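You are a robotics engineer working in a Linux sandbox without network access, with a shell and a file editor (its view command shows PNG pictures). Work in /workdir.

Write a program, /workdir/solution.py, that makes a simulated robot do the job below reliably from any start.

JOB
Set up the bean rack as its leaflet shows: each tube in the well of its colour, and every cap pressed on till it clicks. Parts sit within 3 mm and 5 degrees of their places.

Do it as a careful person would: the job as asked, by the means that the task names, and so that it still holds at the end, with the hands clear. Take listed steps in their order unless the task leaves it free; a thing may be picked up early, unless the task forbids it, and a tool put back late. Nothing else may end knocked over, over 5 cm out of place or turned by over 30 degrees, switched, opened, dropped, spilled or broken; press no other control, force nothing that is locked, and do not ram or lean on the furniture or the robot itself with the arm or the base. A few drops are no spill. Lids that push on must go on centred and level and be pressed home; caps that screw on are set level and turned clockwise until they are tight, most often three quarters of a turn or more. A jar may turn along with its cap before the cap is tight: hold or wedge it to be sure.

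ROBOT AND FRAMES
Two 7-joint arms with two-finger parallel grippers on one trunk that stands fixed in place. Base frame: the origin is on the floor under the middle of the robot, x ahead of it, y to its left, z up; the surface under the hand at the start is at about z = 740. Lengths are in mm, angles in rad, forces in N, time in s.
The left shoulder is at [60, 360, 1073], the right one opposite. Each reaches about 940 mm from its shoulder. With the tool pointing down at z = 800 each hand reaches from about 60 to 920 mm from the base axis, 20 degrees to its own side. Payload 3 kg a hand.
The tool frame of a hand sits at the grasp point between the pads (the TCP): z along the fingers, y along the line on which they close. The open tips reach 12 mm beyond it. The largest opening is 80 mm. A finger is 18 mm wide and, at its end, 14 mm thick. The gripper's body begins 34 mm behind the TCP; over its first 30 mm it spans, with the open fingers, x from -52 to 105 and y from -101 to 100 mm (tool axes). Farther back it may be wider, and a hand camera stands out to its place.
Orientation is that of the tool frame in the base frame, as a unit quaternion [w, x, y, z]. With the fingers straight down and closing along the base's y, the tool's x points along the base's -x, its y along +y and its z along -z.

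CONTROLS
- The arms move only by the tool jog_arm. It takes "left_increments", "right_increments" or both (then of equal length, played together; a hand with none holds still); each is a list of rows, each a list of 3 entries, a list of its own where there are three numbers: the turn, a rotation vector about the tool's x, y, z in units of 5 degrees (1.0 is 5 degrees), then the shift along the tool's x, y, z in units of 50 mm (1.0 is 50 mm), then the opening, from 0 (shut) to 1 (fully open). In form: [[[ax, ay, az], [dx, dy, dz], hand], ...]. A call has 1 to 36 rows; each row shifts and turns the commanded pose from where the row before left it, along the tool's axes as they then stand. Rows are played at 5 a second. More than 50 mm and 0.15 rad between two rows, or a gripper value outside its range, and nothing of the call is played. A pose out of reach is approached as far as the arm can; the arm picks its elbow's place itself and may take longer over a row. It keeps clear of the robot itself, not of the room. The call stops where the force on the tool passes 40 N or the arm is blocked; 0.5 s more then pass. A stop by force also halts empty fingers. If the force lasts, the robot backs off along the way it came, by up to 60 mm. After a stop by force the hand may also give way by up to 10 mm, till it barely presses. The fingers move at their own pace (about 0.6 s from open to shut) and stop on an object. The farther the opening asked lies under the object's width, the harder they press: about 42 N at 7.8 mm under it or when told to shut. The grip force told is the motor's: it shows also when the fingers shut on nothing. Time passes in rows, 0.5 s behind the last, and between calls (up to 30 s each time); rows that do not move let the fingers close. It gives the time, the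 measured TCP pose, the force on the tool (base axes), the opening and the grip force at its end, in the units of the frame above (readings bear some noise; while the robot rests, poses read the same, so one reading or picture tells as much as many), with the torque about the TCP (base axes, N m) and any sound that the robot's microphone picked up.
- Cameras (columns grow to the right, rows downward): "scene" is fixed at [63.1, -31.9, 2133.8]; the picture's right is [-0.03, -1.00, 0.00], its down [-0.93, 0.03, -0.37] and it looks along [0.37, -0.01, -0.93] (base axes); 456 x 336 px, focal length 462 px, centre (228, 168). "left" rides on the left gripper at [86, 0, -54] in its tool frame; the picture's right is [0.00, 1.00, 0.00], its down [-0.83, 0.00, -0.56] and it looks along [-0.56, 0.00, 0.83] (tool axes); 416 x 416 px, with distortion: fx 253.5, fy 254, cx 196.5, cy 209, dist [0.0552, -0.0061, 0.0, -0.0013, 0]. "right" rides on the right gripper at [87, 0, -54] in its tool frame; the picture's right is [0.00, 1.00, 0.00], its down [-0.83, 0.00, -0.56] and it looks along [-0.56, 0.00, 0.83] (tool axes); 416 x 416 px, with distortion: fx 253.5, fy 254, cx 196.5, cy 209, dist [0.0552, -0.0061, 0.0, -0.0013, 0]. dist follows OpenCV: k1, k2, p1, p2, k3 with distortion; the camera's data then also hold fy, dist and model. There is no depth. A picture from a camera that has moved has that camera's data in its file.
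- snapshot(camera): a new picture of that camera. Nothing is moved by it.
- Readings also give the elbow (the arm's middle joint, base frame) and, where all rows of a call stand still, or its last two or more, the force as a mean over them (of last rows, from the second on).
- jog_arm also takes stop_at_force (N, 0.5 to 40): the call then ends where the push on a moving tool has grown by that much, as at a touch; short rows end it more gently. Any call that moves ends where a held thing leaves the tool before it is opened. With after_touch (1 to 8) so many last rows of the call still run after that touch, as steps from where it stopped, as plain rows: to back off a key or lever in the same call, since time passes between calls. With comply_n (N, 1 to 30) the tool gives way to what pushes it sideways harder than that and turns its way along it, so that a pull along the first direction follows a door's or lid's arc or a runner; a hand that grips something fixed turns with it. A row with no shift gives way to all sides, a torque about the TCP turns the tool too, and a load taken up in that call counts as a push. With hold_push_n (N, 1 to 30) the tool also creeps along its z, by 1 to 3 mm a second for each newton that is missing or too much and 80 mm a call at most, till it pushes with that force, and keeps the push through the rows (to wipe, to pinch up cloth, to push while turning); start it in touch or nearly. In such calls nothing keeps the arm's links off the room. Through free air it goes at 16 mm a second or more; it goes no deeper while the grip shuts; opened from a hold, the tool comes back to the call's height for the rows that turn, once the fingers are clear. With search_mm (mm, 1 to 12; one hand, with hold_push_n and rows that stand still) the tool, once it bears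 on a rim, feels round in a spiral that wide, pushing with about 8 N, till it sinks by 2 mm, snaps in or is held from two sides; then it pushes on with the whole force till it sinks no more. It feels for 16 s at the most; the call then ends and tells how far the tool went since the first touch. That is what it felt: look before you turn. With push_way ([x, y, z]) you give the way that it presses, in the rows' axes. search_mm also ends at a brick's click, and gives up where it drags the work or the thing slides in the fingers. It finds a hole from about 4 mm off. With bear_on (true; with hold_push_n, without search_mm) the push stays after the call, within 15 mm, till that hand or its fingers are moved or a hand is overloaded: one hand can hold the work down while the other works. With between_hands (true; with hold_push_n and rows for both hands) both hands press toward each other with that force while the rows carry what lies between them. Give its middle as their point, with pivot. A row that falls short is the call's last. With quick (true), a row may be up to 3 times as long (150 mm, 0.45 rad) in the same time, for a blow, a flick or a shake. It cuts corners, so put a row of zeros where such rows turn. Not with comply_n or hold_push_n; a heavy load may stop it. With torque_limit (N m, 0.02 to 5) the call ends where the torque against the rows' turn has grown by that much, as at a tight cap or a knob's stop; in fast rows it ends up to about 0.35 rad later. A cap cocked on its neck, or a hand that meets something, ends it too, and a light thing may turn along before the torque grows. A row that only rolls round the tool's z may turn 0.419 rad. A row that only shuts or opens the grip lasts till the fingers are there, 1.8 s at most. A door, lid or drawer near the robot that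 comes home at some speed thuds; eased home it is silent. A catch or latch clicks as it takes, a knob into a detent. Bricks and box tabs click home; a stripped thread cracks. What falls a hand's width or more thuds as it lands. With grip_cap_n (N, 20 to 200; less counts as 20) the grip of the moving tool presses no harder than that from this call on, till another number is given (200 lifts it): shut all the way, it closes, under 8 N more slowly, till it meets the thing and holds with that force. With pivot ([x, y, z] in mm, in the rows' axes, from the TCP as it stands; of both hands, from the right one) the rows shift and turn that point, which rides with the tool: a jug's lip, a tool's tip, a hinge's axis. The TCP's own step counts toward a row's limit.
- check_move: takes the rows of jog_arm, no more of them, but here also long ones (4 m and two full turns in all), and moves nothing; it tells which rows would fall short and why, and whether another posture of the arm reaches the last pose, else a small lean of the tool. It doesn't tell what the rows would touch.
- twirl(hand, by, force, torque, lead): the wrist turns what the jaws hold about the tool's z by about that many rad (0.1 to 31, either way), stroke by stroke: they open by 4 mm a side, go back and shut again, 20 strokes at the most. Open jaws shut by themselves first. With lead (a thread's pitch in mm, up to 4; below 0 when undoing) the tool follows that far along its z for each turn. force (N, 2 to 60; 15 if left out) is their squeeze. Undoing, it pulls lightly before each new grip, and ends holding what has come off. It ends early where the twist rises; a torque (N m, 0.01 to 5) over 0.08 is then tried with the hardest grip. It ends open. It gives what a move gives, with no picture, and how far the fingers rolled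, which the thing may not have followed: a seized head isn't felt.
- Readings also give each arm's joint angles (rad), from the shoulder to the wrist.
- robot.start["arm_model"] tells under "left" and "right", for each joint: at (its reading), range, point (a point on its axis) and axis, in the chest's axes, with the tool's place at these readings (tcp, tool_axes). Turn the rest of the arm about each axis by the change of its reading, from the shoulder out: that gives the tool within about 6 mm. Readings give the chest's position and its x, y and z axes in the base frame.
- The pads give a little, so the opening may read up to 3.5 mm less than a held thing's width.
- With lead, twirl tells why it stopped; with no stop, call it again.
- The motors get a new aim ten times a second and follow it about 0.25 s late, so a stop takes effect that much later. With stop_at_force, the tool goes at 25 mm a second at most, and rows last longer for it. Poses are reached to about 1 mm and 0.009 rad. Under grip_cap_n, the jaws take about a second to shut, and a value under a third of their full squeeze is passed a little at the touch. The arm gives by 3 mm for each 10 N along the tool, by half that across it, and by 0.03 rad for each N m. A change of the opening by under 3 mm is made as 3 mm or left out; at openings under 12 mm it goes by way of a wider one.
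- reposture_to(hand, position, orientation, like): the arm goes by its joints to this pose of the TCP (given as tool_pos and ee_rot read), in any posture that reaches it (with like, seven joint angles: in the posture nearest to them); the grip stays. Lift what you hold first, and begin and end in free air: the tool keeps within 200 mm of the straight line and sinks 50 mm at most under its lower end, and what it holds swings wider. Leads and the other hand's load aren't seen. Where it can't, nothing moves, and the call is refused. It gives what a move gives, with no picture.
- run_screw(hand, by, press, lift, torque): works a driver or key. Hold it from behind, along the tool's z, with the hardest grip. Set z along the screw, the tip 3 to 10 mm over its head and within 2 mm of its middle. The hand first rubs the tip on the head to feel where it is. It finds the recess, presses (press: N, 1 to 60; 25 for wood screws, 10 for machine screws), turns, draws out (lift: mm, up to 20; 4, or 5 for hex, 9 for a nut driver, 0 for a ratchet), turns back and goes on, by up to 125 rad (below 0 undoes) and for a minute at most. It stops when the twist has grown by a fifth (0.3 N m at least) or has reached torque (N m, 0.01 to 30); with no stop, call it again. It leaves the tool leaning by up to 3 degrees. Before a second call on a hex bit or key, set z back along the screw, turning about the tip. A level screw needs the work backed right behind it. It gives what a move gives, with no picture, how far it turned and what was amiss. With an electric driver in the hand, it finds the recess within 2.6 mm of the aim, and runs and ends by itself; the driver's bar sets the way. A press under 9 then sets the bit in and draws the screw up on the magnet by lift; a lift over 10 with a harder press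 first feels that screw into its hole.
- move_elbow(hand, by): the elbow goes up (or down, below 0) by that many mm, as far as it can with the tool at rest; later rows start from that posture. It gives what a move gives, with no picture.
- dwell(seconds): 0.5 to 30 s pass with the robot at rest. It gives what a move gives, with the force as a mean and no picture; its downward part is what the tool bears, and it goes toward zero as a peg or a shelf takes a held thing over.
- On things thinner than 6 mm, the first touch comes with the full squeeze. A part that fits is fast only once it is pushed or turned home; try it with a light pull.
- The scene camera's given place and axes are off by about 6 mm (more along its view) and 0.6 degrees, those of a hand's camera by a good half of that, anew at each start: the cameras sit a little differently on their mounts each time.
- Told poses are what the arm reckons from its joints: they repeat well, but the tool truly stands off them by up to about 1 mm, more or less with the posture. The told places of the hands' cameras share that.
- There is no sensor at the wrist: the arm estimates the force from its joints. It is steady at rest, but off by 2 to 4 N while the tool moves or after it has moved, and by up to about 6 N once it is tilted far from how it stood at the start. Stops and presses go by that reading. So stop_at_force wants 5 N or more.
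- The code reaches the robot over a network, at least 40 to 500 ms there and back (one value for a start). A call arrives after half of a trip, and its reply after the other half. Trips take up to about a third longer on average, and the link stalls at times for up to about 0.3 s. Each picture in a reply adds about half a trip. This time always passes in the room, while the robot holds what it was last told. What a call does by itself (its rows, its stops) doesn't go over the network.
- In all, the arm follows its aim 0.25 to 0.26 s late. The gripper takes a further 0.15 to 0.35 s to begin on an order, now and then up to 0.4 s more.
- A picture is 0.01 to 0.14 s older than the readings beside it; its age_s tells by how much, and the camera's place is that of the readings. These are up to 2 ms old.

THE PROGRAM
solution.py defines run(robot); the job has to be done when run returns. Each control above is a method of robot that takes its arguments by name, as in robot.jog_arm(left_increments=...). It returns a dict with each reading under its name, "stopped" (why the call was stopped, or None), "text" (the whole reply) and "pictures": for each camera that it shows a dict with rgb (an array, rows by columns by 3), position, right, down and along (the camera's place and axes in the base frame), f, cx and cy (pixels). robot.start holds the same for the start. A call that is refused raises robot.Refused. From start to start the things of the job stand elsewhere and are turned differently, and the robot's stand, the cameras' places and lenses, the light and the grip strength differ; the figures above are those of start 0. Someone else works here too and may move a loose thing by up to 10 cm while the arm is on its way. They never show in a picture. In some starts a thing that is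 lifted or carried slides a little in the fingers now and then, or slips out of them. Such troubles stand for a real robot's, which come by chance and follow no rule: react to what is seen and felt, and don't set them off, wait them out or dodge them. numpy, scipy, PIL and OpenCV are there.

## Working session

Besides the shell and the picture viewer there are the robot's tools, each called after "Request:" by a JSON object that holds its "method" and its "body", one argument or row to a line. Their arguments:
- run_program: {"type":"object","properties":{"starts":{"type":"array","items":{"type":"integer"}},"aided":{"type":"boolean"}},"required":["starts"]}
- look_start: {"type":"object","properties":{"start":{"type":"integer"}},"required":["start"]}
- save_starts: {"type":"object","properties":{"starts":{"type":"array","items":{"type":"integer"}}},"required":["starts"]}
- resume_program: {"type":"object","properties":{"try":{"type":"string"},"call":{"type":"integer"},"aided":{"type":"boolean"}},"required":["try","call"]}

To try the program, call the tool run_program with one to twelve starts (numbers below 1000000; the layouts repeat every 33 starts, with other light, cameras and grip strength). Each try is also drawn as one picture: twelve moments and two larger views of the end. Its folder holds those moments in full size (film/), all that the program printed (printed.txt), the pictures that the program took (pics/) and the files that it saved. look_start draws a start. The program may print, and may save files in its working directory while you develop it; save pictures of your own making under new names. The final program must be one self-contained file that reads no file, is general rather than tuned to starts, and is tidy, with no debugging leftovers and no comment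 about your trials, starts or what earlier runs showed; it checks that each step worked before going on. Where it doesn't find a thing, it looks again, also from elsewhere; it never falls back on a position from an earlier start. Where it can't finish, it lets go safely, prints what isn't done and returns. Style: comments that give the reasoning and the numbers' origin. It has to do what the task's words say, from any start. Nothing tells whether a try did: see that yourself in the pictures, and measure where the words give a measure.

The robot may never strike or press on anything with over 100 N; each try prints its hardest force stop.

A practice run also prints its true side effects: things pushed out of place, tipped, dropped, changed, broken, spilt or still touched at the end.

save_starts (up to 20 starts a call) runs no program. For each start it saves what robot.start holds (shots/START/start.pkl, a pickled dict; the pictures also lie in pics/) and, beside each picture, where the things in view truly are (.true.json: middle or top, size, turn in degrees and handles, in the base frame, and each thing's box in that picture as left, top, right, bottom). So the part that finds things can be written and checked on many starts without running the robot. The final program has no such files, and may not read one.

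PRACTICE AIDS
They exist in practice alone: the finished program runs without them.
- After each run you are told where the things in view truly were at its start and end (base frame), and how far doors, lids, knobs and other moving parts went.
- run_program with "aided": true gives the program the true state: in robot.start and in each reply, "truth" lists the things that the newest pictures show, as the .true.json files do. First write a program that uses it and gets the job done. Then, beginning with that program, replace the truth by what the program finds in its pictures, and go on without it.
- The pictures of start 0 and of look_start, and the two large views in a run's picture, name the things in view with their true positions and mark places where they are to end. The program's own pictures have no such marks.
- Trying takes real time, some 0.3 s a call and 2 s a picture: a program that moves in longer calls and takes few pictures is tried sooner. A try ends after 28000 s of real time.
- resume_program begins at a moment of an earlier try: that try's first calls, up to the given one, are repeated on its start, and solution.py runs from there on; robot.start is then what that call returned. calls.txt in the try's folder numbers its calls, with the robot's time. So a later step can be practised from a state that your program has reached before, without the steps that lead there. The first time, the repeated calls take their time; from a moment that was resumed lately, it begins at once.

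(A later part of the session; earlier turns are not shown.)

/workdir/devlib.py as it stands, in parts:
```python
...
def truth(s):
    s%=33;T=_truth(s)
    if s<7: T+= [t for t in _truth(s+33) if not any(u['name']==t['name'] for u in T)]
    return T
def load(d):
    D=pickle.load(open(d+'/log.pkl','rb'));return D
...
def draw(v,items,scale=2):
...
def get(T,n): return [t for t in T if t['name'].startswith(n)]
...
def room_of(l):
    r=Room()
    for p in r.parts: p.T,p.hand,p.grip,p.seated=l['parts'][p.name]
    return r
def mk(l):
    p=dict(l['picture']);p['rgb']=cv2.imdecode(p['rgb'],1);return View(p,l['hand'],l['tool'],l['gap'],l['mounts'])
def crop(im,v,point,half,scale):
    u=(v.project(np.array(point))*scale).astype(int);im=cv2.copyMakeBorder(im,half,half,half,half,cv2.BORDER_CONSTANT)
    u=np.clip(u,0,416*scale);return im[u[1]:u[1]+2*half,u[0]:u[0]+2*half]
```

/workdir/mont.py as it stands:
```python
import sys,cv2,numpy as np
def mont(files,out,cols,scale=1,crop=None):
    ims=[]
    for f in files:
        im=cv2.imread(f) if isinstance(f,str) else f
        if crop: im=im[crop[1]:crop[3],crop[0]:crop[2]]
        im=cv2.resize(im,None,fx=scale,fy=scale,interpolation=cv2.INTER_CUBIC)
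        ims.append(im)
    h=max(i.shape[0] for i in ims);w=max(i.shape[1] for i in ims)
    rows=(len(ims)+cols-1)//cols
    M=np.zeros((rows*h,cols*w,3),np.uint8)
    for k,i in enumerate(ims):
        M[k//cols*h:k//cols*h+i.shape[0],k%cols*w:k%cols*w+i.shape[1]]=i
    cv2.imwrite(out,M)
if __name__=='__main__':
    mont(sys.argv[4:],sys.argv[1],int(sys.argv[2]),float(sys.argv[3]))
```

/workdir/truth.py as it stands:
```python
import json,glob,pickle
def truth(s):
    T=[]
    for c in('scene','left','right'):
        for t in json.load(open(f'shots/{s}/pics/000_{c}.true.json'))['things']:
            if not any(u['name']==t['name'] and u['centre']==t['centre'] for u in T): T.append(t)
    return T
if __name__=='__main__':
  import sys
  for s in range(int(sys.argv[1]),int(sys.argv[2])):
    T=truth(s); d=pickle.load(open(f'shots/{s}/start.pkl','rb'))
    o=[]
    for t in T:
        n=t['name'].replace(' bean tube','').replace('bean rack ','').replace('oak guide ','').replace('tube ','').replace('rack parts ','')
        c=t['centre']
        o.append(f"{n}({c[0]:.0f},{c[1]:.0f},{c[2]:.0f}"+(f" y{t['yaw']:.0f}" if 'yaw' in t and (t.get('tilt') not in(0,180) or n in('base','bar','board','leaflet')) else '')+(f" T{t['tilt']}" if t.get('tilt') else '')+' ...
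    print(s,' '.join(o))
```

View /workdir/v/w.png

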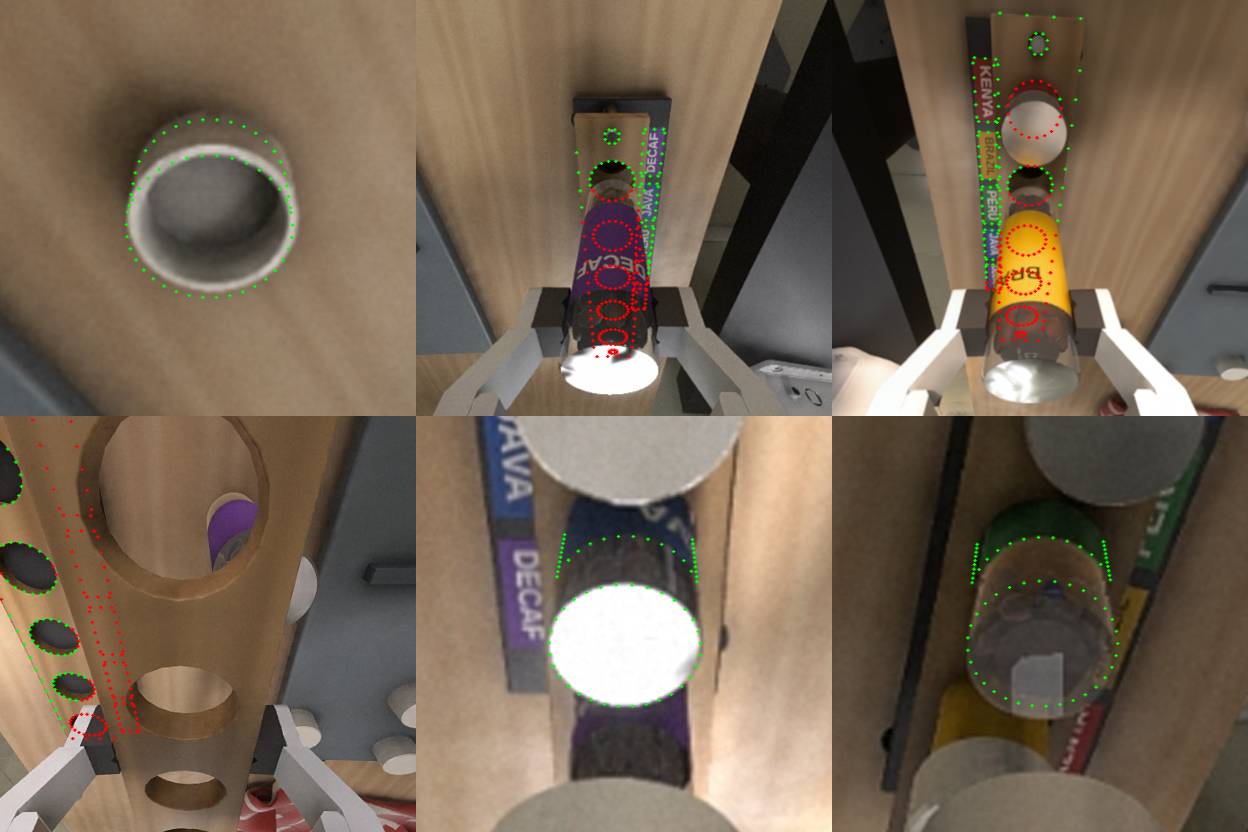

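```bash
cd /workdir && grep -A22 -m1 "step green" runs/017_start77/dbg.txt | cut -c1-140; grep "^  bas" runs/017_start77/dbg.txt | head -2 | cut -c1-260; cat > /tmp/a.py <<'E'
import sys;sys.path.insert(0,'/workdir')
from devlib import *
print({s:[(t['name'][:3],t['tilt']) for t in truth(s) if 'bean tube' in t['name'] and t['tilt']>100] for s in range(33) if any('bean tube' in t['name'] and t['tilt']>100 for t in truth(s))})
print(sorted(t['tilt'] for s in range(33) for t in truth(s) if 'cap' in t['name'] and t['tilt']>3))
last=None
for k,l in enumerate(load('runs/017_start77')['log']):
    for t in get(l['truth'] or [],'green'):
        x=(t['centre'],t['tilt'])
        if x!=last: print(k,l['tag'],x,end='; ')
        last=x
E
python3 /tmp/a.py | cut -c1-1200
```

```text
#167 t423 step green tube
    fit look_again v59 d[-1.  -0.2 -0.4] r[-0.  -0.1 -0.3] sh0.85 n46
    lead look_again 0.63
  #169 t431 close_on green tube left [539.9 104.6 768.8] y175 l0
    gap 29.4 grip [ 0.2  0.  -0.2] q [ 0.5  0.5 -0.   2.2  0.   0.4 -2.7]
  #173 t439 hand_over green tube
    fit see_grip v60 d[-0.1  0.1 -0.3] r[ 0.  -0.  -0.1] sh0.62 n13
    fit see_grip v60 d[ 1.4 -0.1 -1. ] r[ 0.   0.3 -0. ] sh0.62 n13
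    lead hand_over 0.00
    fit hand_over v61 d[-0.7 -0.1  0.2] r[0.9 0.1 0.1] sh0.84 n50
  #177 t452 close_on green tube right [ 479.6  -23.1 1003.1] y91 l46
    gap 29.4 grip [ 0.5  0.  32.6] q [ 1.1 -0.  -0.5  2.4  1.2  0.7 -2. ]
    fit see_grip v62 d[ 0.5  0.5 -0. ] r[ 0.2 -0.6 -0. ] sh0.77 n60
    fit see_grip v62 d[0.4 0.5 0.4] r[ 0.3 -0.4 -0. ] sh0.77 n60
    fit see_seat v62 d[-1.1  0.3 -0.7] r[-0.1  0.   0.2] sh0.68 n126
  #185 t471 lower green tube
    -> True left [-0.3 -0.8 -5.9] [327.7  12.7 825.1] y90 l1
    fit see_on_rack v63 d[0.2 0.9 0.7] r[-0.9 -0.6  0. ] sh0.47 n64
    fit see_on_rack v63 d[ 0.2  0.9 -3.3] r[-0.9 -0.6  0. ] sh0.47 n64
    fit see_on_rack v63 d[ 0.2  0.8 -8.2] r[-0.9 -0.6  0. ] sh0.47 n64
    fit see_on_rack v63 d[-0.5 -0.2  5.6] r[ 0.3 -0.3  0. ] sh0.14 n64
#191 t485 step blue tube
    fit look_again v64 d[ 0.2 -0.5 -0.7] r[-0.   0.2  4. ] sh0.86 n73
  bas[714  -1 775]z1.0 gui[573 -16 774]z1.0 red[558 223 802]z1.0 yel[772 188 803]z1.0 gre[464 118 786]z1.0 blu[656 232 802]z1.0 pur[625 -82 803]z1.0 cap[ 544 -292  765]z1.0 cap[ 638 -256  765]z1.0 cap[ 459 -206  749]z-1.0 cap[ 731 -208  765]z1.0 cap[ 718 -272 
  bas[441  11 758]z1.0 gui[585 -19 773]z1.0 red[558 223 802]z1.0 yel[772 188 803]z1.0 gre[541 105 769]z-0.0 blu[656 232 803]z1.0 pur[625 -82 803]z1.0 cap[ 638 -256  765]z1.0 cap[ 544 -292  765]z1.0 cap[ 731 -209  765]z1.0 cap[ 718 -272  765]z1.0 cap[ 459 -206 
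{}
[30, 31, 32, 33, 33, 33, 34, 34, 34, 34, 35, 35, 35, 35, 35, 35, 35, 35, 35, 35, 35, 36, 36, 36, 36, 36, 36, 37, 37, 37, 37, 37, 37, 37, 37, 37, 38, 38, 38, 40, 178, 180, 180, 180, 180, 180, 180, 180, 180, 180, 180, 180, 180, 180, 180, 180, 180]
0 tour ([464.0, 118.0, 788.0], 0); 15 tour ([532.0, 106.0, 771.0], 90); 60 hand_over ([480.0, -4.0, 987.0], 136); 61 hand_over ([480.0, -5.0, 987.0], 135); 62 line_up ([329.0, 13.0, 882.0], 179); 63 release ([328.0, 12.0, 799.0], 180); 69 line_up ([329.0, 12.0, 799.0], 180); 89 line_up ([328.0, 12.0, 799.0], 180); 
```

```bash
cd /workdir && cat > /tmp/a.py <<'E'
import sys;sys.path.insert(0,'/workdir')
from devlib import *
from mont import mont
ims=[]
for s,ks,n in ((77,(59,61,62),2),(67,(33,35,36),4)):
  L=load(f'runs/017_start{s}')['log']
  for k in ks:
    l=L[k];v=mk(l);r=room_of(l);p=r.tubes[n];T=p.T
    if p.hand: T=[x for x in L[:k+1] if x['hand']==p.hand][-1]['tool']@p.grip
    ims.append(crop(draw(v,[(p.outline,T)][:0],3 if k not in(62,36) else 1),v,T[:3,3],208,3 if k not in(62,36) else 1))
mont(ims,'v/w.png',3)
E
python3 /tmp/a.py
```

```text
(no output)
```

View /workdir/v/w.png

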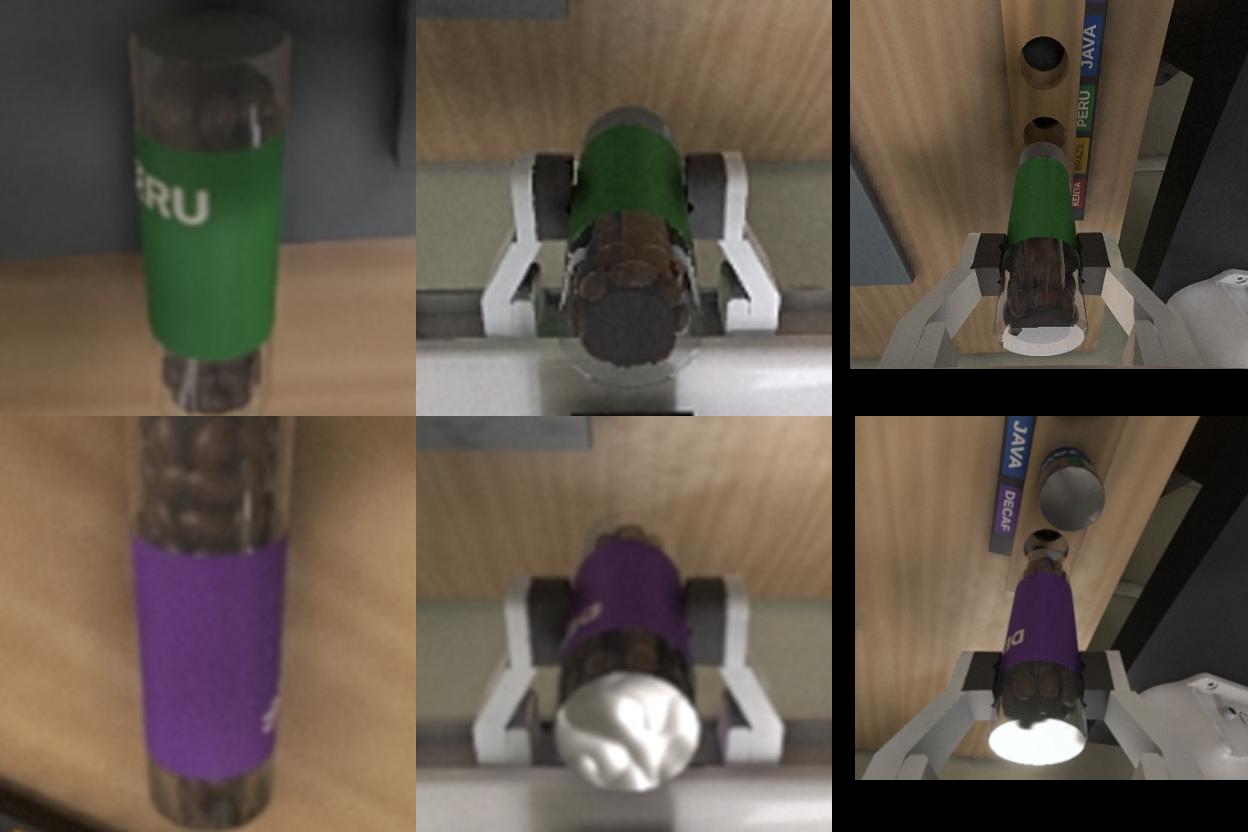

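```bash
cd /workdir && cat > t11.py <<'E'
from devlib import *
# things seen at rest away from both their first place and the rack
for d in sorted(glob.glob(sys.argv[1])):
    seen=[];o=[]
    L=load(d)['log']
    for k,l in enumerate(L):
        if l['tag']!='tour': continue
        for t in l['truth'] or []:
            c=np.array(t['centre'])
            if 'leaf' in t['name'] or not any(np.linalg.norm(c-u)<6 and n==t['name'] for n,u in seen):
                new=k>=14 and c[2]<860 and 'leaf' not in t['name'];seen.append((t['name'],c))
                inrack=('bean tube' in t['name'] and 798<c[2]<801.5 and t['tilt']<3) or ('cap' in t['name'] and 841<c[2]<844 and t['tilt']<3) or ('oak' in t['name'] and c[2]==797)
                if new and not inrack and t['name'].split()[-1] in('tube','cap','bar','base'): o.append(f"v{k}:{t['name'].replace('bean ','').replace(' tube','').replace('tube ','')}{c.astype(int).tolist()}t{t['tilt']}".replace(' ',''))
    print(d[-2:],' '.join(o))
E
python3 t11.py 'runs/017_*'
```

```text
66 v15:rackbase[646,13,788]t0 v58:rackbase[328,-1,772]t0 v65:cap[590,266,765]t180 v95:cap[393,-69,749]t180
67 v41:rackbase[325,0,772]t0
68 v27:rackbase[458,-157,781]t16 v27:cap[654,-366,749]t0 v27:cap[492,-27,749]t0 v61:rackbase[330,0,772]t0
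69 v25:rackbase[392,-1,772]t0 v25:yellow[468,115,755]t90 v25:cap[476,9,749]t180 v42:yellow[526,119,755]t90 v67:blue[608,216,804]t0
70 v45:rackbase[379,-10,772]t0
71 v52:rackbase[328,12,772]t0 v94:cap[603,-281,765]t0
72 v18:rackbase[330,0,772]t0 v18:oakguidebar[487,-49,763]t178 v18:red[457,34,788]t0 v18:cap[472,-169,749]t0 v18:cap[463,-26,749]t0
73 v42:rackbase[328,0,772]t0
74 v54:rackbase[341,-20,772]t0
75 v35:rackbase[330,0,772]t0 v35:blue[403,18,788]t0
76 v23:rackbase[441,-24,772]t0 v23:purple[555,51,788]t0 v60:cap[831,-61,765]t0
77 v15:rackbase[435,12,772]t0 v15:oakguidebar[585,-19,770]t0 v15:green[532,106,771]t90 v41:rackbase[322,12,772]t0 v72:green[329,12,799]t180
```

```bash
cd /workdir && wc -l src/*.py dev_job.py && cat src/a_head.py src/a_parts.py
```

```text
  119 src/a_head.py
   55 src/a_parts.py
  114 src/b_arms.py
  279 src/c_vision.py
  273 src/d_find.py
  197 src/e_room.py
  219 src/f_plan.py
  489 src/g_job.py
   73 dev_job.py
 1818 total
"""Sets up the bean rack in the leaflet's order: base, guide bar, tubes, caps.

Lengths are in mm, forces in N, angles in rad. Poses are 4 x 4 matrices in the robot's base frame.
"""
import itertools
from collections import namedtuple
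from contextlib import suppress
from functools import lru_cache

import cv2
import numpy as np
from scipy.ndimage import gaussian_filter1d, maximum_filter
from scipy.spatial.transform import Rotation

HANDS = ("left", "right")
SIDE = {"left": 1, "right": -1}
OTHER = {"left": "right", "right": "left"}
X, Y, Z = np.eye(3)
DOWN = np.diag([-1.0, 1.0, -1.0])  # fingers down, camera on the robot's side
DEG = np.pi / 180


class Trouble(Exception):
    """A step did not work out."""


# ---------------------------------------------------------------- geometry

def unit(v):
    return v / (np.linalg.norm(v, axis=-1, keepdims=True) + 1e-12)


def turn(rotvec):
    return cv2.Rodrigues(np.asarray(rotvec, float))[0]


def rotvec(R):
    return Rotation.from_matrix(R).as_rotvec()


def pose(position=(0, 0, 0), R=np.eye(3)):
    T = np.eye(4)
    T[:3, :3], T[:3, 3] = R, position
    return T


def nudge(step):
    """The pose of a six-vector: a shift, then a rotation vector."""
    return pose(step[:3], turn(step[3:]))


def inverse(T):
    return pose(-T[:3, :3].T @ T[:3, 3], T[:3, :3].T)


def apply(T, points):
    return np.asarray(points, float) @ T[:3, :3].T + T[:3, 3]


def shifted(T, by):
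    return pose(T[:3, 3] + by, T[:3, :3])


def distance(A, B):
    return np.linalg.norm(A[:3, 3] - B[:3, 3])


def angle_between(A, B):
    return np.linalg.norm(rotvec(A[:3, :3].T @ B[:3, :3]))


def swing(a, b):
    """The rotation vector of the shortest turn from direction a to direction b."""
    axis = np.cross(a, b)
    return unit(axis) * np.arctan2(np.linalg.norm(axis), a @ b)


def axes(z, x):
    """A rotation with this z axis and its x axis as near to x as can be."""
    z = unit(np.asarray(z, float))
    x = unit(x - z * (z @ x))
    return np.column_stack([x, np.cross(z, x), z])


def heading(yaw):
    return np.array([np.cos(yaw), np.sin(yaw), 0.0])


def tool_pose(position, yaw=0.0, tilt=0.0):
    """Fingers down, turned about the vertical, then tilted about their closing line (above 0: camera up)."""
    return pose(position, turn(Z * yaw) @ DOWN @ turn(Y * tilt))


def lean_and_yaw(T):
    lean = swing(-Z, T[:3, 2])
    x = turn(-lean) @ T[:3, 0]
    return lean, np.arctan2(-x[1], -x[0])


def lean_of(tool):
    return np.arccos(np.clip(-tool[2, 2], -1, 1))


def wrapped(angle):
    return (angle + np.pi) % (2 * np.pi) - np.pi


def segment(A, B, step, long_way=False):
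    """Poses from A (left out) to B, a row apart. The wrist may roll the long way round."""
    (lean_a, yaw_a), (lean_b, yaw_b) = lean_and_yaw(A), lean_and_yaw(B)
    roll = wrapped(yaw_b - yaw_a)
    if long_way:
        roll -= np.sign(roll) * 2 * np.pi
    way = B[:3, 3] - A[:3, 3]
    angle = abs(roll) + np.linalg.norm(lean_b - lean_a)
    count = int(np.ceil(max(1, np.linalg.norm(way) / step, angle / 0.14)))  # a row may turn 0.15 rad
    return [pose(A[:3, 3] + way * t, turn(lean_a + (lean_b - lean_a) * t) @ turn(Z * (yaw_a + roll * t)) @ DOWN)
            for t in np.arange(1, count + 1) / count]


# ---------------------------------------------------------------- the things of the job
# All sizes were measured in calibrated hand-camera pictures.

TABLE = 740.0
BOARD = TABLE + 16
BOARD_HALF = (290.0, 130.0)  # the board's origin is in the middle of its upper face; its y points away from the robot
LEAFLET_HALF_WIDTH, LEAFLET_LENGTH, LEAFLET_LEAN = 210.0, 297.0, 27 * DEG  # origin in the middle of its foot
COLOURS = ("red", "yellow", "green", "blue", "purple")  # the wells' order along x, and the leaflet's order
PITCH = 50.0

# Base: origin on the wooden block, over the middle well; the labels lie towards -y.
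BASE_HEIGHT = 19.0
WELL_RADIUS, WELL_DEPTH = 15.9, 7.0
BLOCK_HALF = (121.0, 23.0)
LABEL_Y, LABEL_HALF = -34.0, (21.0, 8.5)
POST_X, SHOULDER, PIN_TOP = 132.0, 32.0, 46.0

# Bar: origin in the middle of its upper face. It starts on two rests of 9 mm that are part of the board.
BAR_HALF, BAR_THICK = (143.0, 23.0), 10.0
HOLE_RADIUS, PIN_HOLE_RADIUS = 15.7, 4.6
BAR_ON_RESTS = BOARD + 9 + BAR_THICK
BAR_SEAT = pose(Z * (SHOULDER + BAR_THICK))

# Tube: origin in its middle, z towards the foil. The beans end 9 mm above the band and 22 mm below it.
TUBE_RADIUS, TUBE_HALF, FOIL_RADIUS = 15.0, 47.5, 14.4
BAND = (-22.5, 30.5)
BAND_MIDDLE = sum(BAND) / 2
REVERSED = pose(R=turn(np.pi * X))
TUBE_REVERSED = pose(2 * BAND_MIDDLE * Z) @ REVERSED  # the same band with the foil at its other end

# Cap: origin in its middle, z towards the closed end.
CAP_RADIUS, CAP_BORE, CAP_HALF = 18.0, 15.6, 9.0
CAP_SEAT = pose(Z * (TUBE_HALF + 4 - CAP_HALF))  # once it has clicked, its top lies 4 mm over the foil

# Bands and labels as (hue in degrees, its tolerance, least saturation). Wood has hue 30 and stays under 0.6.
PAINT = {"red": (2, 14, 0.48), "yellow": (46, 13, 0.68), "green": (118, 38, 0.3),
         "blue": (222, 20, 0.44), "purple": (282, 28, 0.3)}


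def well_x(colour):
    return PITCH * (COLOURS.index(colour) - 2)


def hand_boxes(gap):
    """The hand in its tool frame, as (low corner, high corner): tips and shanks of the fingers, then the rest."""
    fingers = [((-9, 0, -7), (9, 15, 12)), ((-10, 6, -17), (10, 22, -7)), ((-11, 10, -36), (11, 28, -17))]
    boxes = [np.sort((np.array(box) + Y * gap / 2) * (1, side, 1), axis=0) for box in fingers for side in (-1, 1)]
    return boxes + [np.array(box, float) for box in (
        ((-28, -102, -105), (28, 102, -34)),    # body
        ((-53, -16, -72), (-28, 16, -35)),      # box on its back
        ((28, -7, -100), (76, 7, -68)),         # camera stalk
        ((72, -16, -90), (106, 16, -42)),       # camera
        ((-60, -60, -170), (60, 60, -105)))]    # flange
```

```bash
cd /workdir && cat src/b_arms.py
```

```text
# ---------------------------------------------------------------- arms

class Chain:
    """The joints of one arm, to foresee whether it can follow a path."""

    def __init__(self, model, chest):
        self.at, self.range = np.array(model["at"]), np.array(model["range"])
        self.point = apply(chest, model["point"])
        self.axis = unit(np.array(model["axis"]) @ chest[:3, :3].T)
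        self.tool = chest @ pose(model["tcp"], np.array(model["tool_axes"]).T)

    def forward(self, q):
        """The tool's pose, and each joint's point and axis."""
        R, p, points, directions = np.eye(3), np.zeros(3), [], []
        for point, axis, angle in zip(self.point, self.axis, q - self.at):
            points.append(R @ point + p)
            directions.append(R @ axis)
            R = R @ turn(axis * angle)
            p = points[-1] - R @ point
        return pose(p, R) @ self.tool, np.array(points), np.array(directions)

    def follow(self, q, path):
        """Joint angles along the path by least joint motion, or None where a joint or the reach runs out."""
        track = []
        for goal in path:
            for _ in range(8):
                T, points, directions = self.forward(q)
                error = np.r_[(goal[:3, 3] - T[:3, 3]) / 300,
                              cv2.Rodrigues(goal[:3, :3] @ T[:3, :3].T)[0].ravel()]
                if np.linalg.norm(error) < 0.004:
                    break
                J = np.vstack([np.cross(directions, T[:3, 3] - points).T / 300, directions.T])
                q = q + J.T @ np.linalg.solve(J @ J.T + 2e-3 * np.eye(6), error)
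                q = np.clip(q, self.range[:, 0] + 0.1, self.range[:, 1] - 0.1)
                q[3] = max(q[3], 0.65)  # a straighter elbow is singular and feels forces badly
            else:
                return None
            track.append(q)
        return track


class Arms:
    """Moves the arms and keeps their newest readings."""

    def __init__(self, robot):
        self.robot, self.readings = robot, dict(robot.start)
        chest = pose(robot.start["chest position"], np.array(robot.start["chest axes"]).T)
        self.chain = {h: Chain(robot.start["arm_model"][h], chest) for h in HANDS}
        self.aim = {h: self.pose(h) for h in HANDS}
        self.opening = {h: min(self.gap(h), 80.0) for h in HANDS}
        self.clicked = False

    def pose(self, hand):
        w, x, y, z = self.readings[hand + "_ee_rot"]
        return pose(self.readings[hand + "_tool_pos"], Rotation.from_quat([x, y, z, w]).as_matrix())

    def joints(self, hand):
        return np.array(self.readings[hand + "_joint angles"])

    def gap(self, hand):
        return self.readings[hand + "_finger_gap"]

    def force(self, hand):
        return np.array(self.readings[hand + "_force"])

    def rows(self, hand, path):
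        rows, last = [], self.aim[hand]
        for T in path:
            step = inverse(last) @ T
            rows.append([(rotvec(step[:3, :3]) / (5 * DEG)).tolist(), (step[:3, 3] / 50).tolist(),
                         self.opening[hand] / 80])
            last = T
        return rows

    def note(self, reply):
        self.readings.update(reply)
        self.clicked |= any(sound in str(reply.get("heard")) for sound in ("snap", "click"))
        return reply

    def play(self, hand, path, **options):
        """Plays the path. Returns why it ended early, or None."""
        for first in range(0, len(path), 36):
            part = path[first:first + 36]
            stop = self.note(self.robot.jog_arm(**{hand + "_increments": self.rows(hand, part)}, **options))["stopped"]
            # Rows add to the commanded pose, which is known unless the arm was stopped or gave way.
            self.aim[hand] = self.pose(hand) if stop or "hold_push_n" in options else part[-1]
            if stop:
                return stop
        return None

    def travel(self, hand, path):
        """Plays a path through free air, and lets the next one make up for what the arm is off at its end."""
        stop, T = self.play(hand, path), self.pose(hand)
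        miss = inverse(self.aim[hand]) @ T
        miss = np.r_[miss[:3, 3], rotvec(miss[:3, :3])]
        # Up to 3 mm is friction, which changes with the next move; making up for all of it would overshoot.
        slight = np.linalg.norm(miss[:3]) < 3 and np.linalg.norm(miss[3:]) < 1.5 * DEG
        self.aim[hand] = self.aim[hand] @ nudge(miss / 2) if slight else T
        if stop or distance(path[-1], T) > 15 or angle_between(path[-1], T) > 5 * DEG:
            raise Trouble(f"the {hand} arm did not get there: {stop or 'it fell short'}")

    def line(self, hand, goal, step=40, **options):
        return self.play(hand, segment(self.aim[hand], goal, step), **options)

    def grip(self, hand, opening, **options):
        self.opening[hand] = opening
        return self.play(hand, [self.aim[hand]], **options)

    def reposture(self, hand, goal, joints):
        x, y, z, w = Rotation.from_matrix(goal[:3, :3]).as_quat()
        self.note(self.robot.reposture_to(hand=hand, position=goal[:3, 3].tolist(), orientation=[w, x, y, z],
                                          like=joints.tolist()))
        self.aim[hand] = self.pose(hand)
```

```bash
cd /workdir && cat src/c_vision.py
```

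```text
# ---------------------------------------------------------------- pictures

def ramp(value, low, high):
    return np.clip((value - low) / (high - low), 0, 1)


def corners(box):
    return np.array(list(itertools.product(*np.transpose(box))), float)


class View:
    """One picture of a hand camera, with the maps that the searches read."""

    def __init__(self, picture, hand, tool, gap, mounts):
        self.hand, self.tool, self.mounts = hand, tool, mounts
        self.told = pose(picture["position"], axes(picture["along"], np.array(picture["right"])))
        self.focal = np.array([picture["f"], picture.get("fy", picture["f"])])
        self.centre = np.array([picture["cx"], picture["cy"]])
        self.dist = np.array(picture.get("dist", np.zeros(5)), float)
        self.rgb = picture["rgb"].astype(np.float32)
        smooth = cv2.GaussianBlur(self.rgb, (0, 0), 0.8)
        hue, saturation, _ = cv2.split(cv2.cvtColor((smooth + 3) / 258, cv2.COLOR_RGB2HSV))
        self.light = np.log(smooth.mean(2) + 8)
        self.red, self.blue = np.log(smooth[..., 0] + 8), np.log(smooth[..., 2] + 8)
        self.paint = {name: ramp(np.abs((hue - middle + 180) % 360 - 180), spread + 3, spread - 3)
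                      * ramp(saturation, least - 0.07, least + 0.03)
                      for name, (middle, spread, least) in PAINT.items()}
        self.wood = ramp(np.abs(hue - 32), 22, 16) * ramp(saturation, 0.2, 0.3) * ramp(saturation, 0.75, 0.68)
        self.free = np.zeros(self.light.shape, np.float32)
        self.free[2:-2, 2:-2] = 1
        for box in hand_boxes(gap)[:6]:
            # 2 mm of margin, but none on the pads' side, where a held thing shows
            self.hide(apply(tool, corners(box + [[-2, 0, -1], [2, 0, 0]])))

    @property
    def camera(self):
        return self.told @ self.mounts[self.hand]

    def hide(self, points):
        """Takes the picture of a convex body out of use."""
        pixels = self.project(points, limit=3)
        pixels = pixels[np.isfinite(pixels).all(1)]
        if len(pixels):
            cv2.fillConvexPoly(self.free, cv2.convexHull(np.round(pixels).astype(np.int32)), 0)

    def project(self, points, limit=1.4):
        """Pixels of the points; not a number behind the camera and far outside the picture."""
        local = apply(inverse(self.camera), points)
        xy = local[..., :2] / np.where(local[..., 2:] > 10, local[..., 2:], np.nan)
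        x, y = xy[..., 0], xy[..., 1]
        k1, k2, p1, p2, k3 = self.dist
        r2 = x * x + y * y
        r2 = np.where(r2 < limit ** 2, np.minimum(r2, 2), np.nan)
        scale = 1 + r2 * (k1 + r2 * (k2 + r2 * k3))
        bent = np.stack([x * scale + 2 * p1 * x * y + p2 * (r2 + 2 * x * x),
                         y * scale + 2 * p2 * x * y + p1 * (r2 + 2 * y * y)], -1)
        return bent * self.focal + self.centre

    def on_level(self, pixel, height):
        """Where the pixel's ray meets a level plane."""
        K = np.array([[self.focal[0], 0, self.centre[0]], [0, self.focal[1], self.centre[1]], [0, 0, 1]])
        ray = self.camera[:3, :3] @ np.r_[cv2.undistortPoints(np.float64([[pixel]]), K, self.dist).ravel(), 1]
        return self.camera[:3, 3] + ray * (height - self.camera[2, 3]) / min(ray[2], -1e-3)

    def scale(self, point):
        """Pixels per mm at the point."""
        return self.focal[0] / np.linalg.norm(point - self.camera[:3, 3], axis=-1)

    def read(self, image, points):
        """The image's values at the points, and whether each is in sight."""
        pixels = self.project(points)
        return sample(image, pixels), sample(self.free, pixels) > 0.99


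def sample(image, pixels):
    """Bilinear values; 0 outside the image."""
    flat = np.nan_to_num(pixels.reshape(-1, 2), nan=-9).astype(np.float32)
    rows = np.concatenate([flat, np.zeros((1024 - len(flat) % 1024, 2), np.float32)]).reshape(-1, 1024, 2)
    values = cv2.remap(image, rows, None, cv2.INTER_LINEAR).reshape((-1,) + image.shape[2:])
    return values[:len(flat)].reshape(pixels.shape[:-1] + image.shape[2:])


# ---------------------------------------------------------------- outlines, and fitting them to edges
# An outline gives, for a camera at `eye` in the thing's frame, pieces (points, tangents, outward ways, kind).
# The kind says what the edge looks like going outward: "fall" gets darker, a colour's name leaves that colour,
# "any" is any change.

def ring(radius, z=0.0, count=24, x=0.0):
    way = np.array([heading(a) for a in (np.arange(count) + 0.5) * 2 * np.pi / count])
    return way * radius + (x, 0, z), np.cross(Z, way), way


def hole(x, radius, count=20):
    points, tangents, way = ring(radius, 0, count, x)
    return points, tangents, -way, "fall"


def rectangle(middle, half, counts):
    points, tangents, ways = [], [], []
    for (along, across), count, sign in itertools.product(((0, 1), (1, 0)), [counts], (-1, 1)):
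        for t in np.linspace(-0.85, 0.85, count[along]):
            tangents.append(np.eye(3)[along])
            ways.append(np.eye(3)[across] * sign)
            points.append(middle + tangents[-1] * t * half[along] + ways[-1] * half[across])
    return np.array(points), np.array(tangents), np.array(ways)


def part(piece, keep, kind):
    return piece[0][keep], piece[1][keep], piece[2][keep], kind


def faces(piece, eye):
    """Whether the side wall at each point is turned to the eye."""
    return ((eye - piece[0]) * piece[2]).sum(1) > 0


def flanks(eye, radius, heights, kind):
    """The two straight sides of a cylinder round z."""
    spread = np.arccos(min(1, radius / max(np.hypot(eye[0], eye[1]), 1e-6)))
    ways = np.repeat([heading(np.arctan2(eye[1], eye[0]) + s * spread) for s in (-1, 1)], len(heights), axis=0)
    piece = ways * radius + np.outer(np.tile(heights, 2), Z), np.tile(Z, (len(ways), 1)), ways
    return part(piece, np.full(len(ways), spread > 0.5), kind)


def plank_outline(half, holes, counts=(18, 4), kind="fall"):
    """Where a plank's side is in sight, its upper edge hardly shows, so that edge is left out."""
    edge = rectangle(np.zeros(3), half, counts)
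    return lambda eye: holes + [part(edge, ~faces(edge, eye), kind)]


board_outline = plank_outline(BOARD_HALF, [], (30, 16), "any")
bar_outline = plank_outline(BAR_HALF, [hole(well_x(c), HOLE_RADIUS) for c in COLOURS]
                            + [hole(s * POST_X, PIN_HOLE_RADIUS, 8) for s in (-1, 1)])
block_outline = plank_outline(BLOCK_HALF, [hole(well_x(c), WELL_RADIUS) for c in COLOURS])
LABELS = [rectangle(np.array([well_x(c), LABEL_Y, -WELL_DEPTH]), LABEL_HALF, (5, 3)) + (c,) for c in COLOURS]


def base_outline(eye):
    # From behind, the block hides the labels' inner edges.
    return block_outline(eye) + [part(p, (p[2][:, 1] < 0.5) | (eye[1] < 0.2 * eye[2]), p[3]) for p in LABELS]


def rack_outline(eye):
    """The base with the bar on it: the bar, and the labels where it does not hide them."""
    labels = [part(p, np.full(len(p[0]), eye[1] < 0.1 * eye[2]), p[3]) for p in LABELS]
    return labels + [(p[0] + BAR_SEAT[:3, 3],) + p[1:] for p in bar_outline(eye - BAR_SEAT[:3, 3])]


def tube_outline(colour, foil=False, in_rack=False):
    def outline(eye):
        lowest = 4 if in_rack else BAND[0]  # the bar's upper face lies 2 mm over a seated tube's middle
        pieces = [flanks(eye, TUBE_RADIUS, np.linspace(lowest + 4, BAND[1] - 4, 10), colour)]
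        for z, way in zip(BAND, (-Z, Z)):
            points, tangents, radial = ring(TUBE_RADIUS, z, 32)
            square_on = (unit(eye - points) * radial).sum(1) > 0.15
            pieces.append(part((points, tangents, np.tile(way, (32, 1))), square_on & (z >= lowest), colour))
        if foil and eye[2] > TUBE_HALF + 15:
            pieces.append(ring(FOIL_RADIUS, TUBE_HALF, 32) + ("any",))
        return pieces
    return outline


def cap_outline(eye):
    """The rim turned to the eye, the far rim where the wall is in sight, and the flanks."""
    up = np.sign(eye[2])
    near, far = ring(CAP_RADIUS, up * CAP_HALF, 36), ring(CAP_RADIUS, -up * CAP_HALF, 36)
    return [part(near, ~faces(near, eye), "white"), part(near, faces(near, eye), "any"),
            part(far, faces(far, eye), "white"), flanks(eye, CAP_RADIUS, (-5, 0, 5), "white")]


def edge_strength(view, pixels, kind):
    """How much of an edge of this kind lies at each place of the search lines (0.5 px apart)."""
    slope = gaussian_filter1d(sample(view.rgb, pixels), 1.6, axis=1, order=1, mode="nearest") * 2
    if kind == "fall":
        return -slope.mean(2)
    if kind == "white":  # against wood, blue falls the most; against the grey board, red does
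        return np.maximum(-slope[..., 2], np.maximum(-slope[..., 0], slope[..., 0] - slope[..., 2]))
    strength = np.sqrt((slope ** 2).mean(2))
    if kind in PAINT:
        paint = np.pad(sample(view.paint[kind], pixels), ((0, 0), (6, 6)), "edge")
        strength *= np.clip(paint[:, :-12] - paint[:, 12:], 0, 1)
    return strength


def find_edges(view, outline, T, reach):
    """Looks across the outline, `reach` mm to either side.

    Returns for each point in sight: how it moves across its edge with a nudge of T (px), how far its edge lies
    (px) and whether one was found.
    """
    span = np.ceil(np.clip(reach * view.scale(T[:3, 3]), 1.5, 20))
    steps = np.arange(-span - 1, span + 1.1, 0.5)
    slopes, misses, found = [np.zeros((0, 6))], [np.zeros(0)], [np.zeros(0, bool)]
    for points, tangents, ways, kind in outline(inverse(T)[:3] @ view.camera[:, 3]):
        pixels, along, outward, *moved = view.project(apply(T, points + 0.1 * np.array(
            [0 * points, tangents, ways] + [0 * points + axis for axis in (X, Y, Z)])))
        normal = unit((along - pixels) @ [[0, 1], [-1, 0]])
        normal *= np.sign(((outward - pixels) * normal).sum(1))[:, None]
        lines = pixels[:, None] + steps[:, None] * normal[:, None]
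        clear = sample(view.free, lines) > 0.99
        seen = clear[:, np.abs(steps) <= 2].all(1)
        if not seen.any():
            continue
        strength = edge_strength(view, lines[seen], kind)
        inner = strength[:, 1:-1]
        peaks = (inner > strength[:, :-2]) & (inner >= strength[:, 2:]) & clear[seen][:, 1:-1]
        best = (inner * peaks / (1 + (steps[1:-1] / span) ** 2)).argmax(1)
        row = np.arange(len(best))
        before, top, after = (strength[row, best + k] for k in range(3))
        misses.append(steps[best + 1] + 0.25 * (before - after) / np.minimum(before - 2 * top + after, -1e-6))
        found.append(peaks[row, best] & (top > 2.5))
        shift = ((np.array(moved) - pixels) * normal).sum(2).T[seen] / 0.1
        slopes.append(np.hstack([shift, np.cross(points[seen], shift)]))
    return np.vstack(slopes), np.concatenate(misses), np.concatenate(found)


EDGE_NOISE = 0.5                                   # px; neighbouring points err alike
ARM_NOISE = np.diag([0.4] * 3 + [0.08 * DEG] * 3) ** 2  # how far one picture's told pose is off against another's
FREE = np.array([30, 30, 30, 0.3, 0.3, 0.3])


def equations(edges, step, tolerance):
    """One picture's normal equations for a nudge, with stray edges weighted down."""
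    slopes, misses, found = edges
    weights = found / (1 + ((misses - slopes @ step) / tolerance) ** 2) ** 2 / EDGE_NOISE ** 2
    H, g = slopes.T @ (slopes * weights[:, None]), slopes.T @ (weights * misses)
    fade = np.linalg.inv(np.eye(6) + H @ ARM_NOISE)
    return fade @ H, fade @ g


def fit(views, outline, start, slack=FREE, reaches=(8, 5, 3, 2, 1.5), frame=np.eye(4)):
    """Fits a pose, held to `start` within `slack` (shifts and turns in the axes of `frame`).

    Returns it, the share of its outline that lies on edges, and how many points of it were in sight.
    """
    scaled = np.kron(np.eye(2), frame[:3, :3].T @ start[:3, :3]) / np.asarray(slack, float)[:, None]
    T, prior = start, scaled.T @ scaled
    for reach in reaches:
        edges = [find_edges(view, outline, T, reach) for view in views]
        drift = inverse(start) @ T
        pull = -prior @ np.r_[drift[:3, 3], rotvec(drift[:3, :3])]
        step = np.zeros(6)
        for share in (1, 0.6, 0.4, 0.3):
            parts = [equations(e, step, max(0.9, share * reach * v.scale(T[:3, 3]))) for e, v in zip(edges, views)]
            step = np.linalg.solve(prior + sum(H for H, _ in parts), pull + sum(g for _, g in parts))
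        T = T @ nudge(step)
    hits = np.concatenate([found & (np.abs(misses - slopes @ step) < max(1.2, 0.5 * reach * view.scale(T[:3, 3])))
                           for view, (slopes, misses, found) in zip(views, edges)])
    return T, hits.sum() / max(len(hits), 1), len(hits)


def calibrate(views, things, mounts):
    """Finds how the cameras really sit on the hands, from things (outline, pose, slack) seen from many sides."""
    poses = [T for _, T, _ in things]
    slack = np.concatenate([[3] * 3 + [0.4 * DEG] * 3] * 2 + [s for _, _, s in things])
    total = np.zeros(len(slack))
    for reach in (8, 5, 3, 2, 2):
        A, b = np.diag(1 / slack ** 2), -total / slack ** 2
        for view, (k, (outline, _, _)) in itertools.product(views, enumerate(things)):
            edges = find_edges(view, outline, poses[k], reach)
            if edges[2].sum() < 40:
                continue
            # Moving the camera looks like moving the thing the other way.
            relative = inverse(poses[k]) @ view.camera
            R, p = relative[:3, :3], relative[:3, 3]
            link = np.zeros((6, len(slack)))
            first = 6 * HANDS.index(view.hand)
            link[:, first:first + 6] = -np.block([[R, np.cross(p, R.T).T], [0 * R, R]])
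            link[:, 12 + 6 * k:18 + 6 * k] = np.eye(6)
            H, g = equations(edges, np.zeros(6), max(1.2, 0.5 * reach * view.scale(poses[k][:3, 3])))
            A, b = A + link.T @ H @ link, b + link.T @ g
        step = np.linalg.solve(A, b)
        total += step
        for hand, change in zip(HANDS, step[:12].reshape(2, 6)):
            mounts[hand] = mounts[hand] @ nudge(change)
        poses = [T @ nudge(change) for T, change in zip(poses, step[12:].reshape(-1, 6))]
    return poses
```

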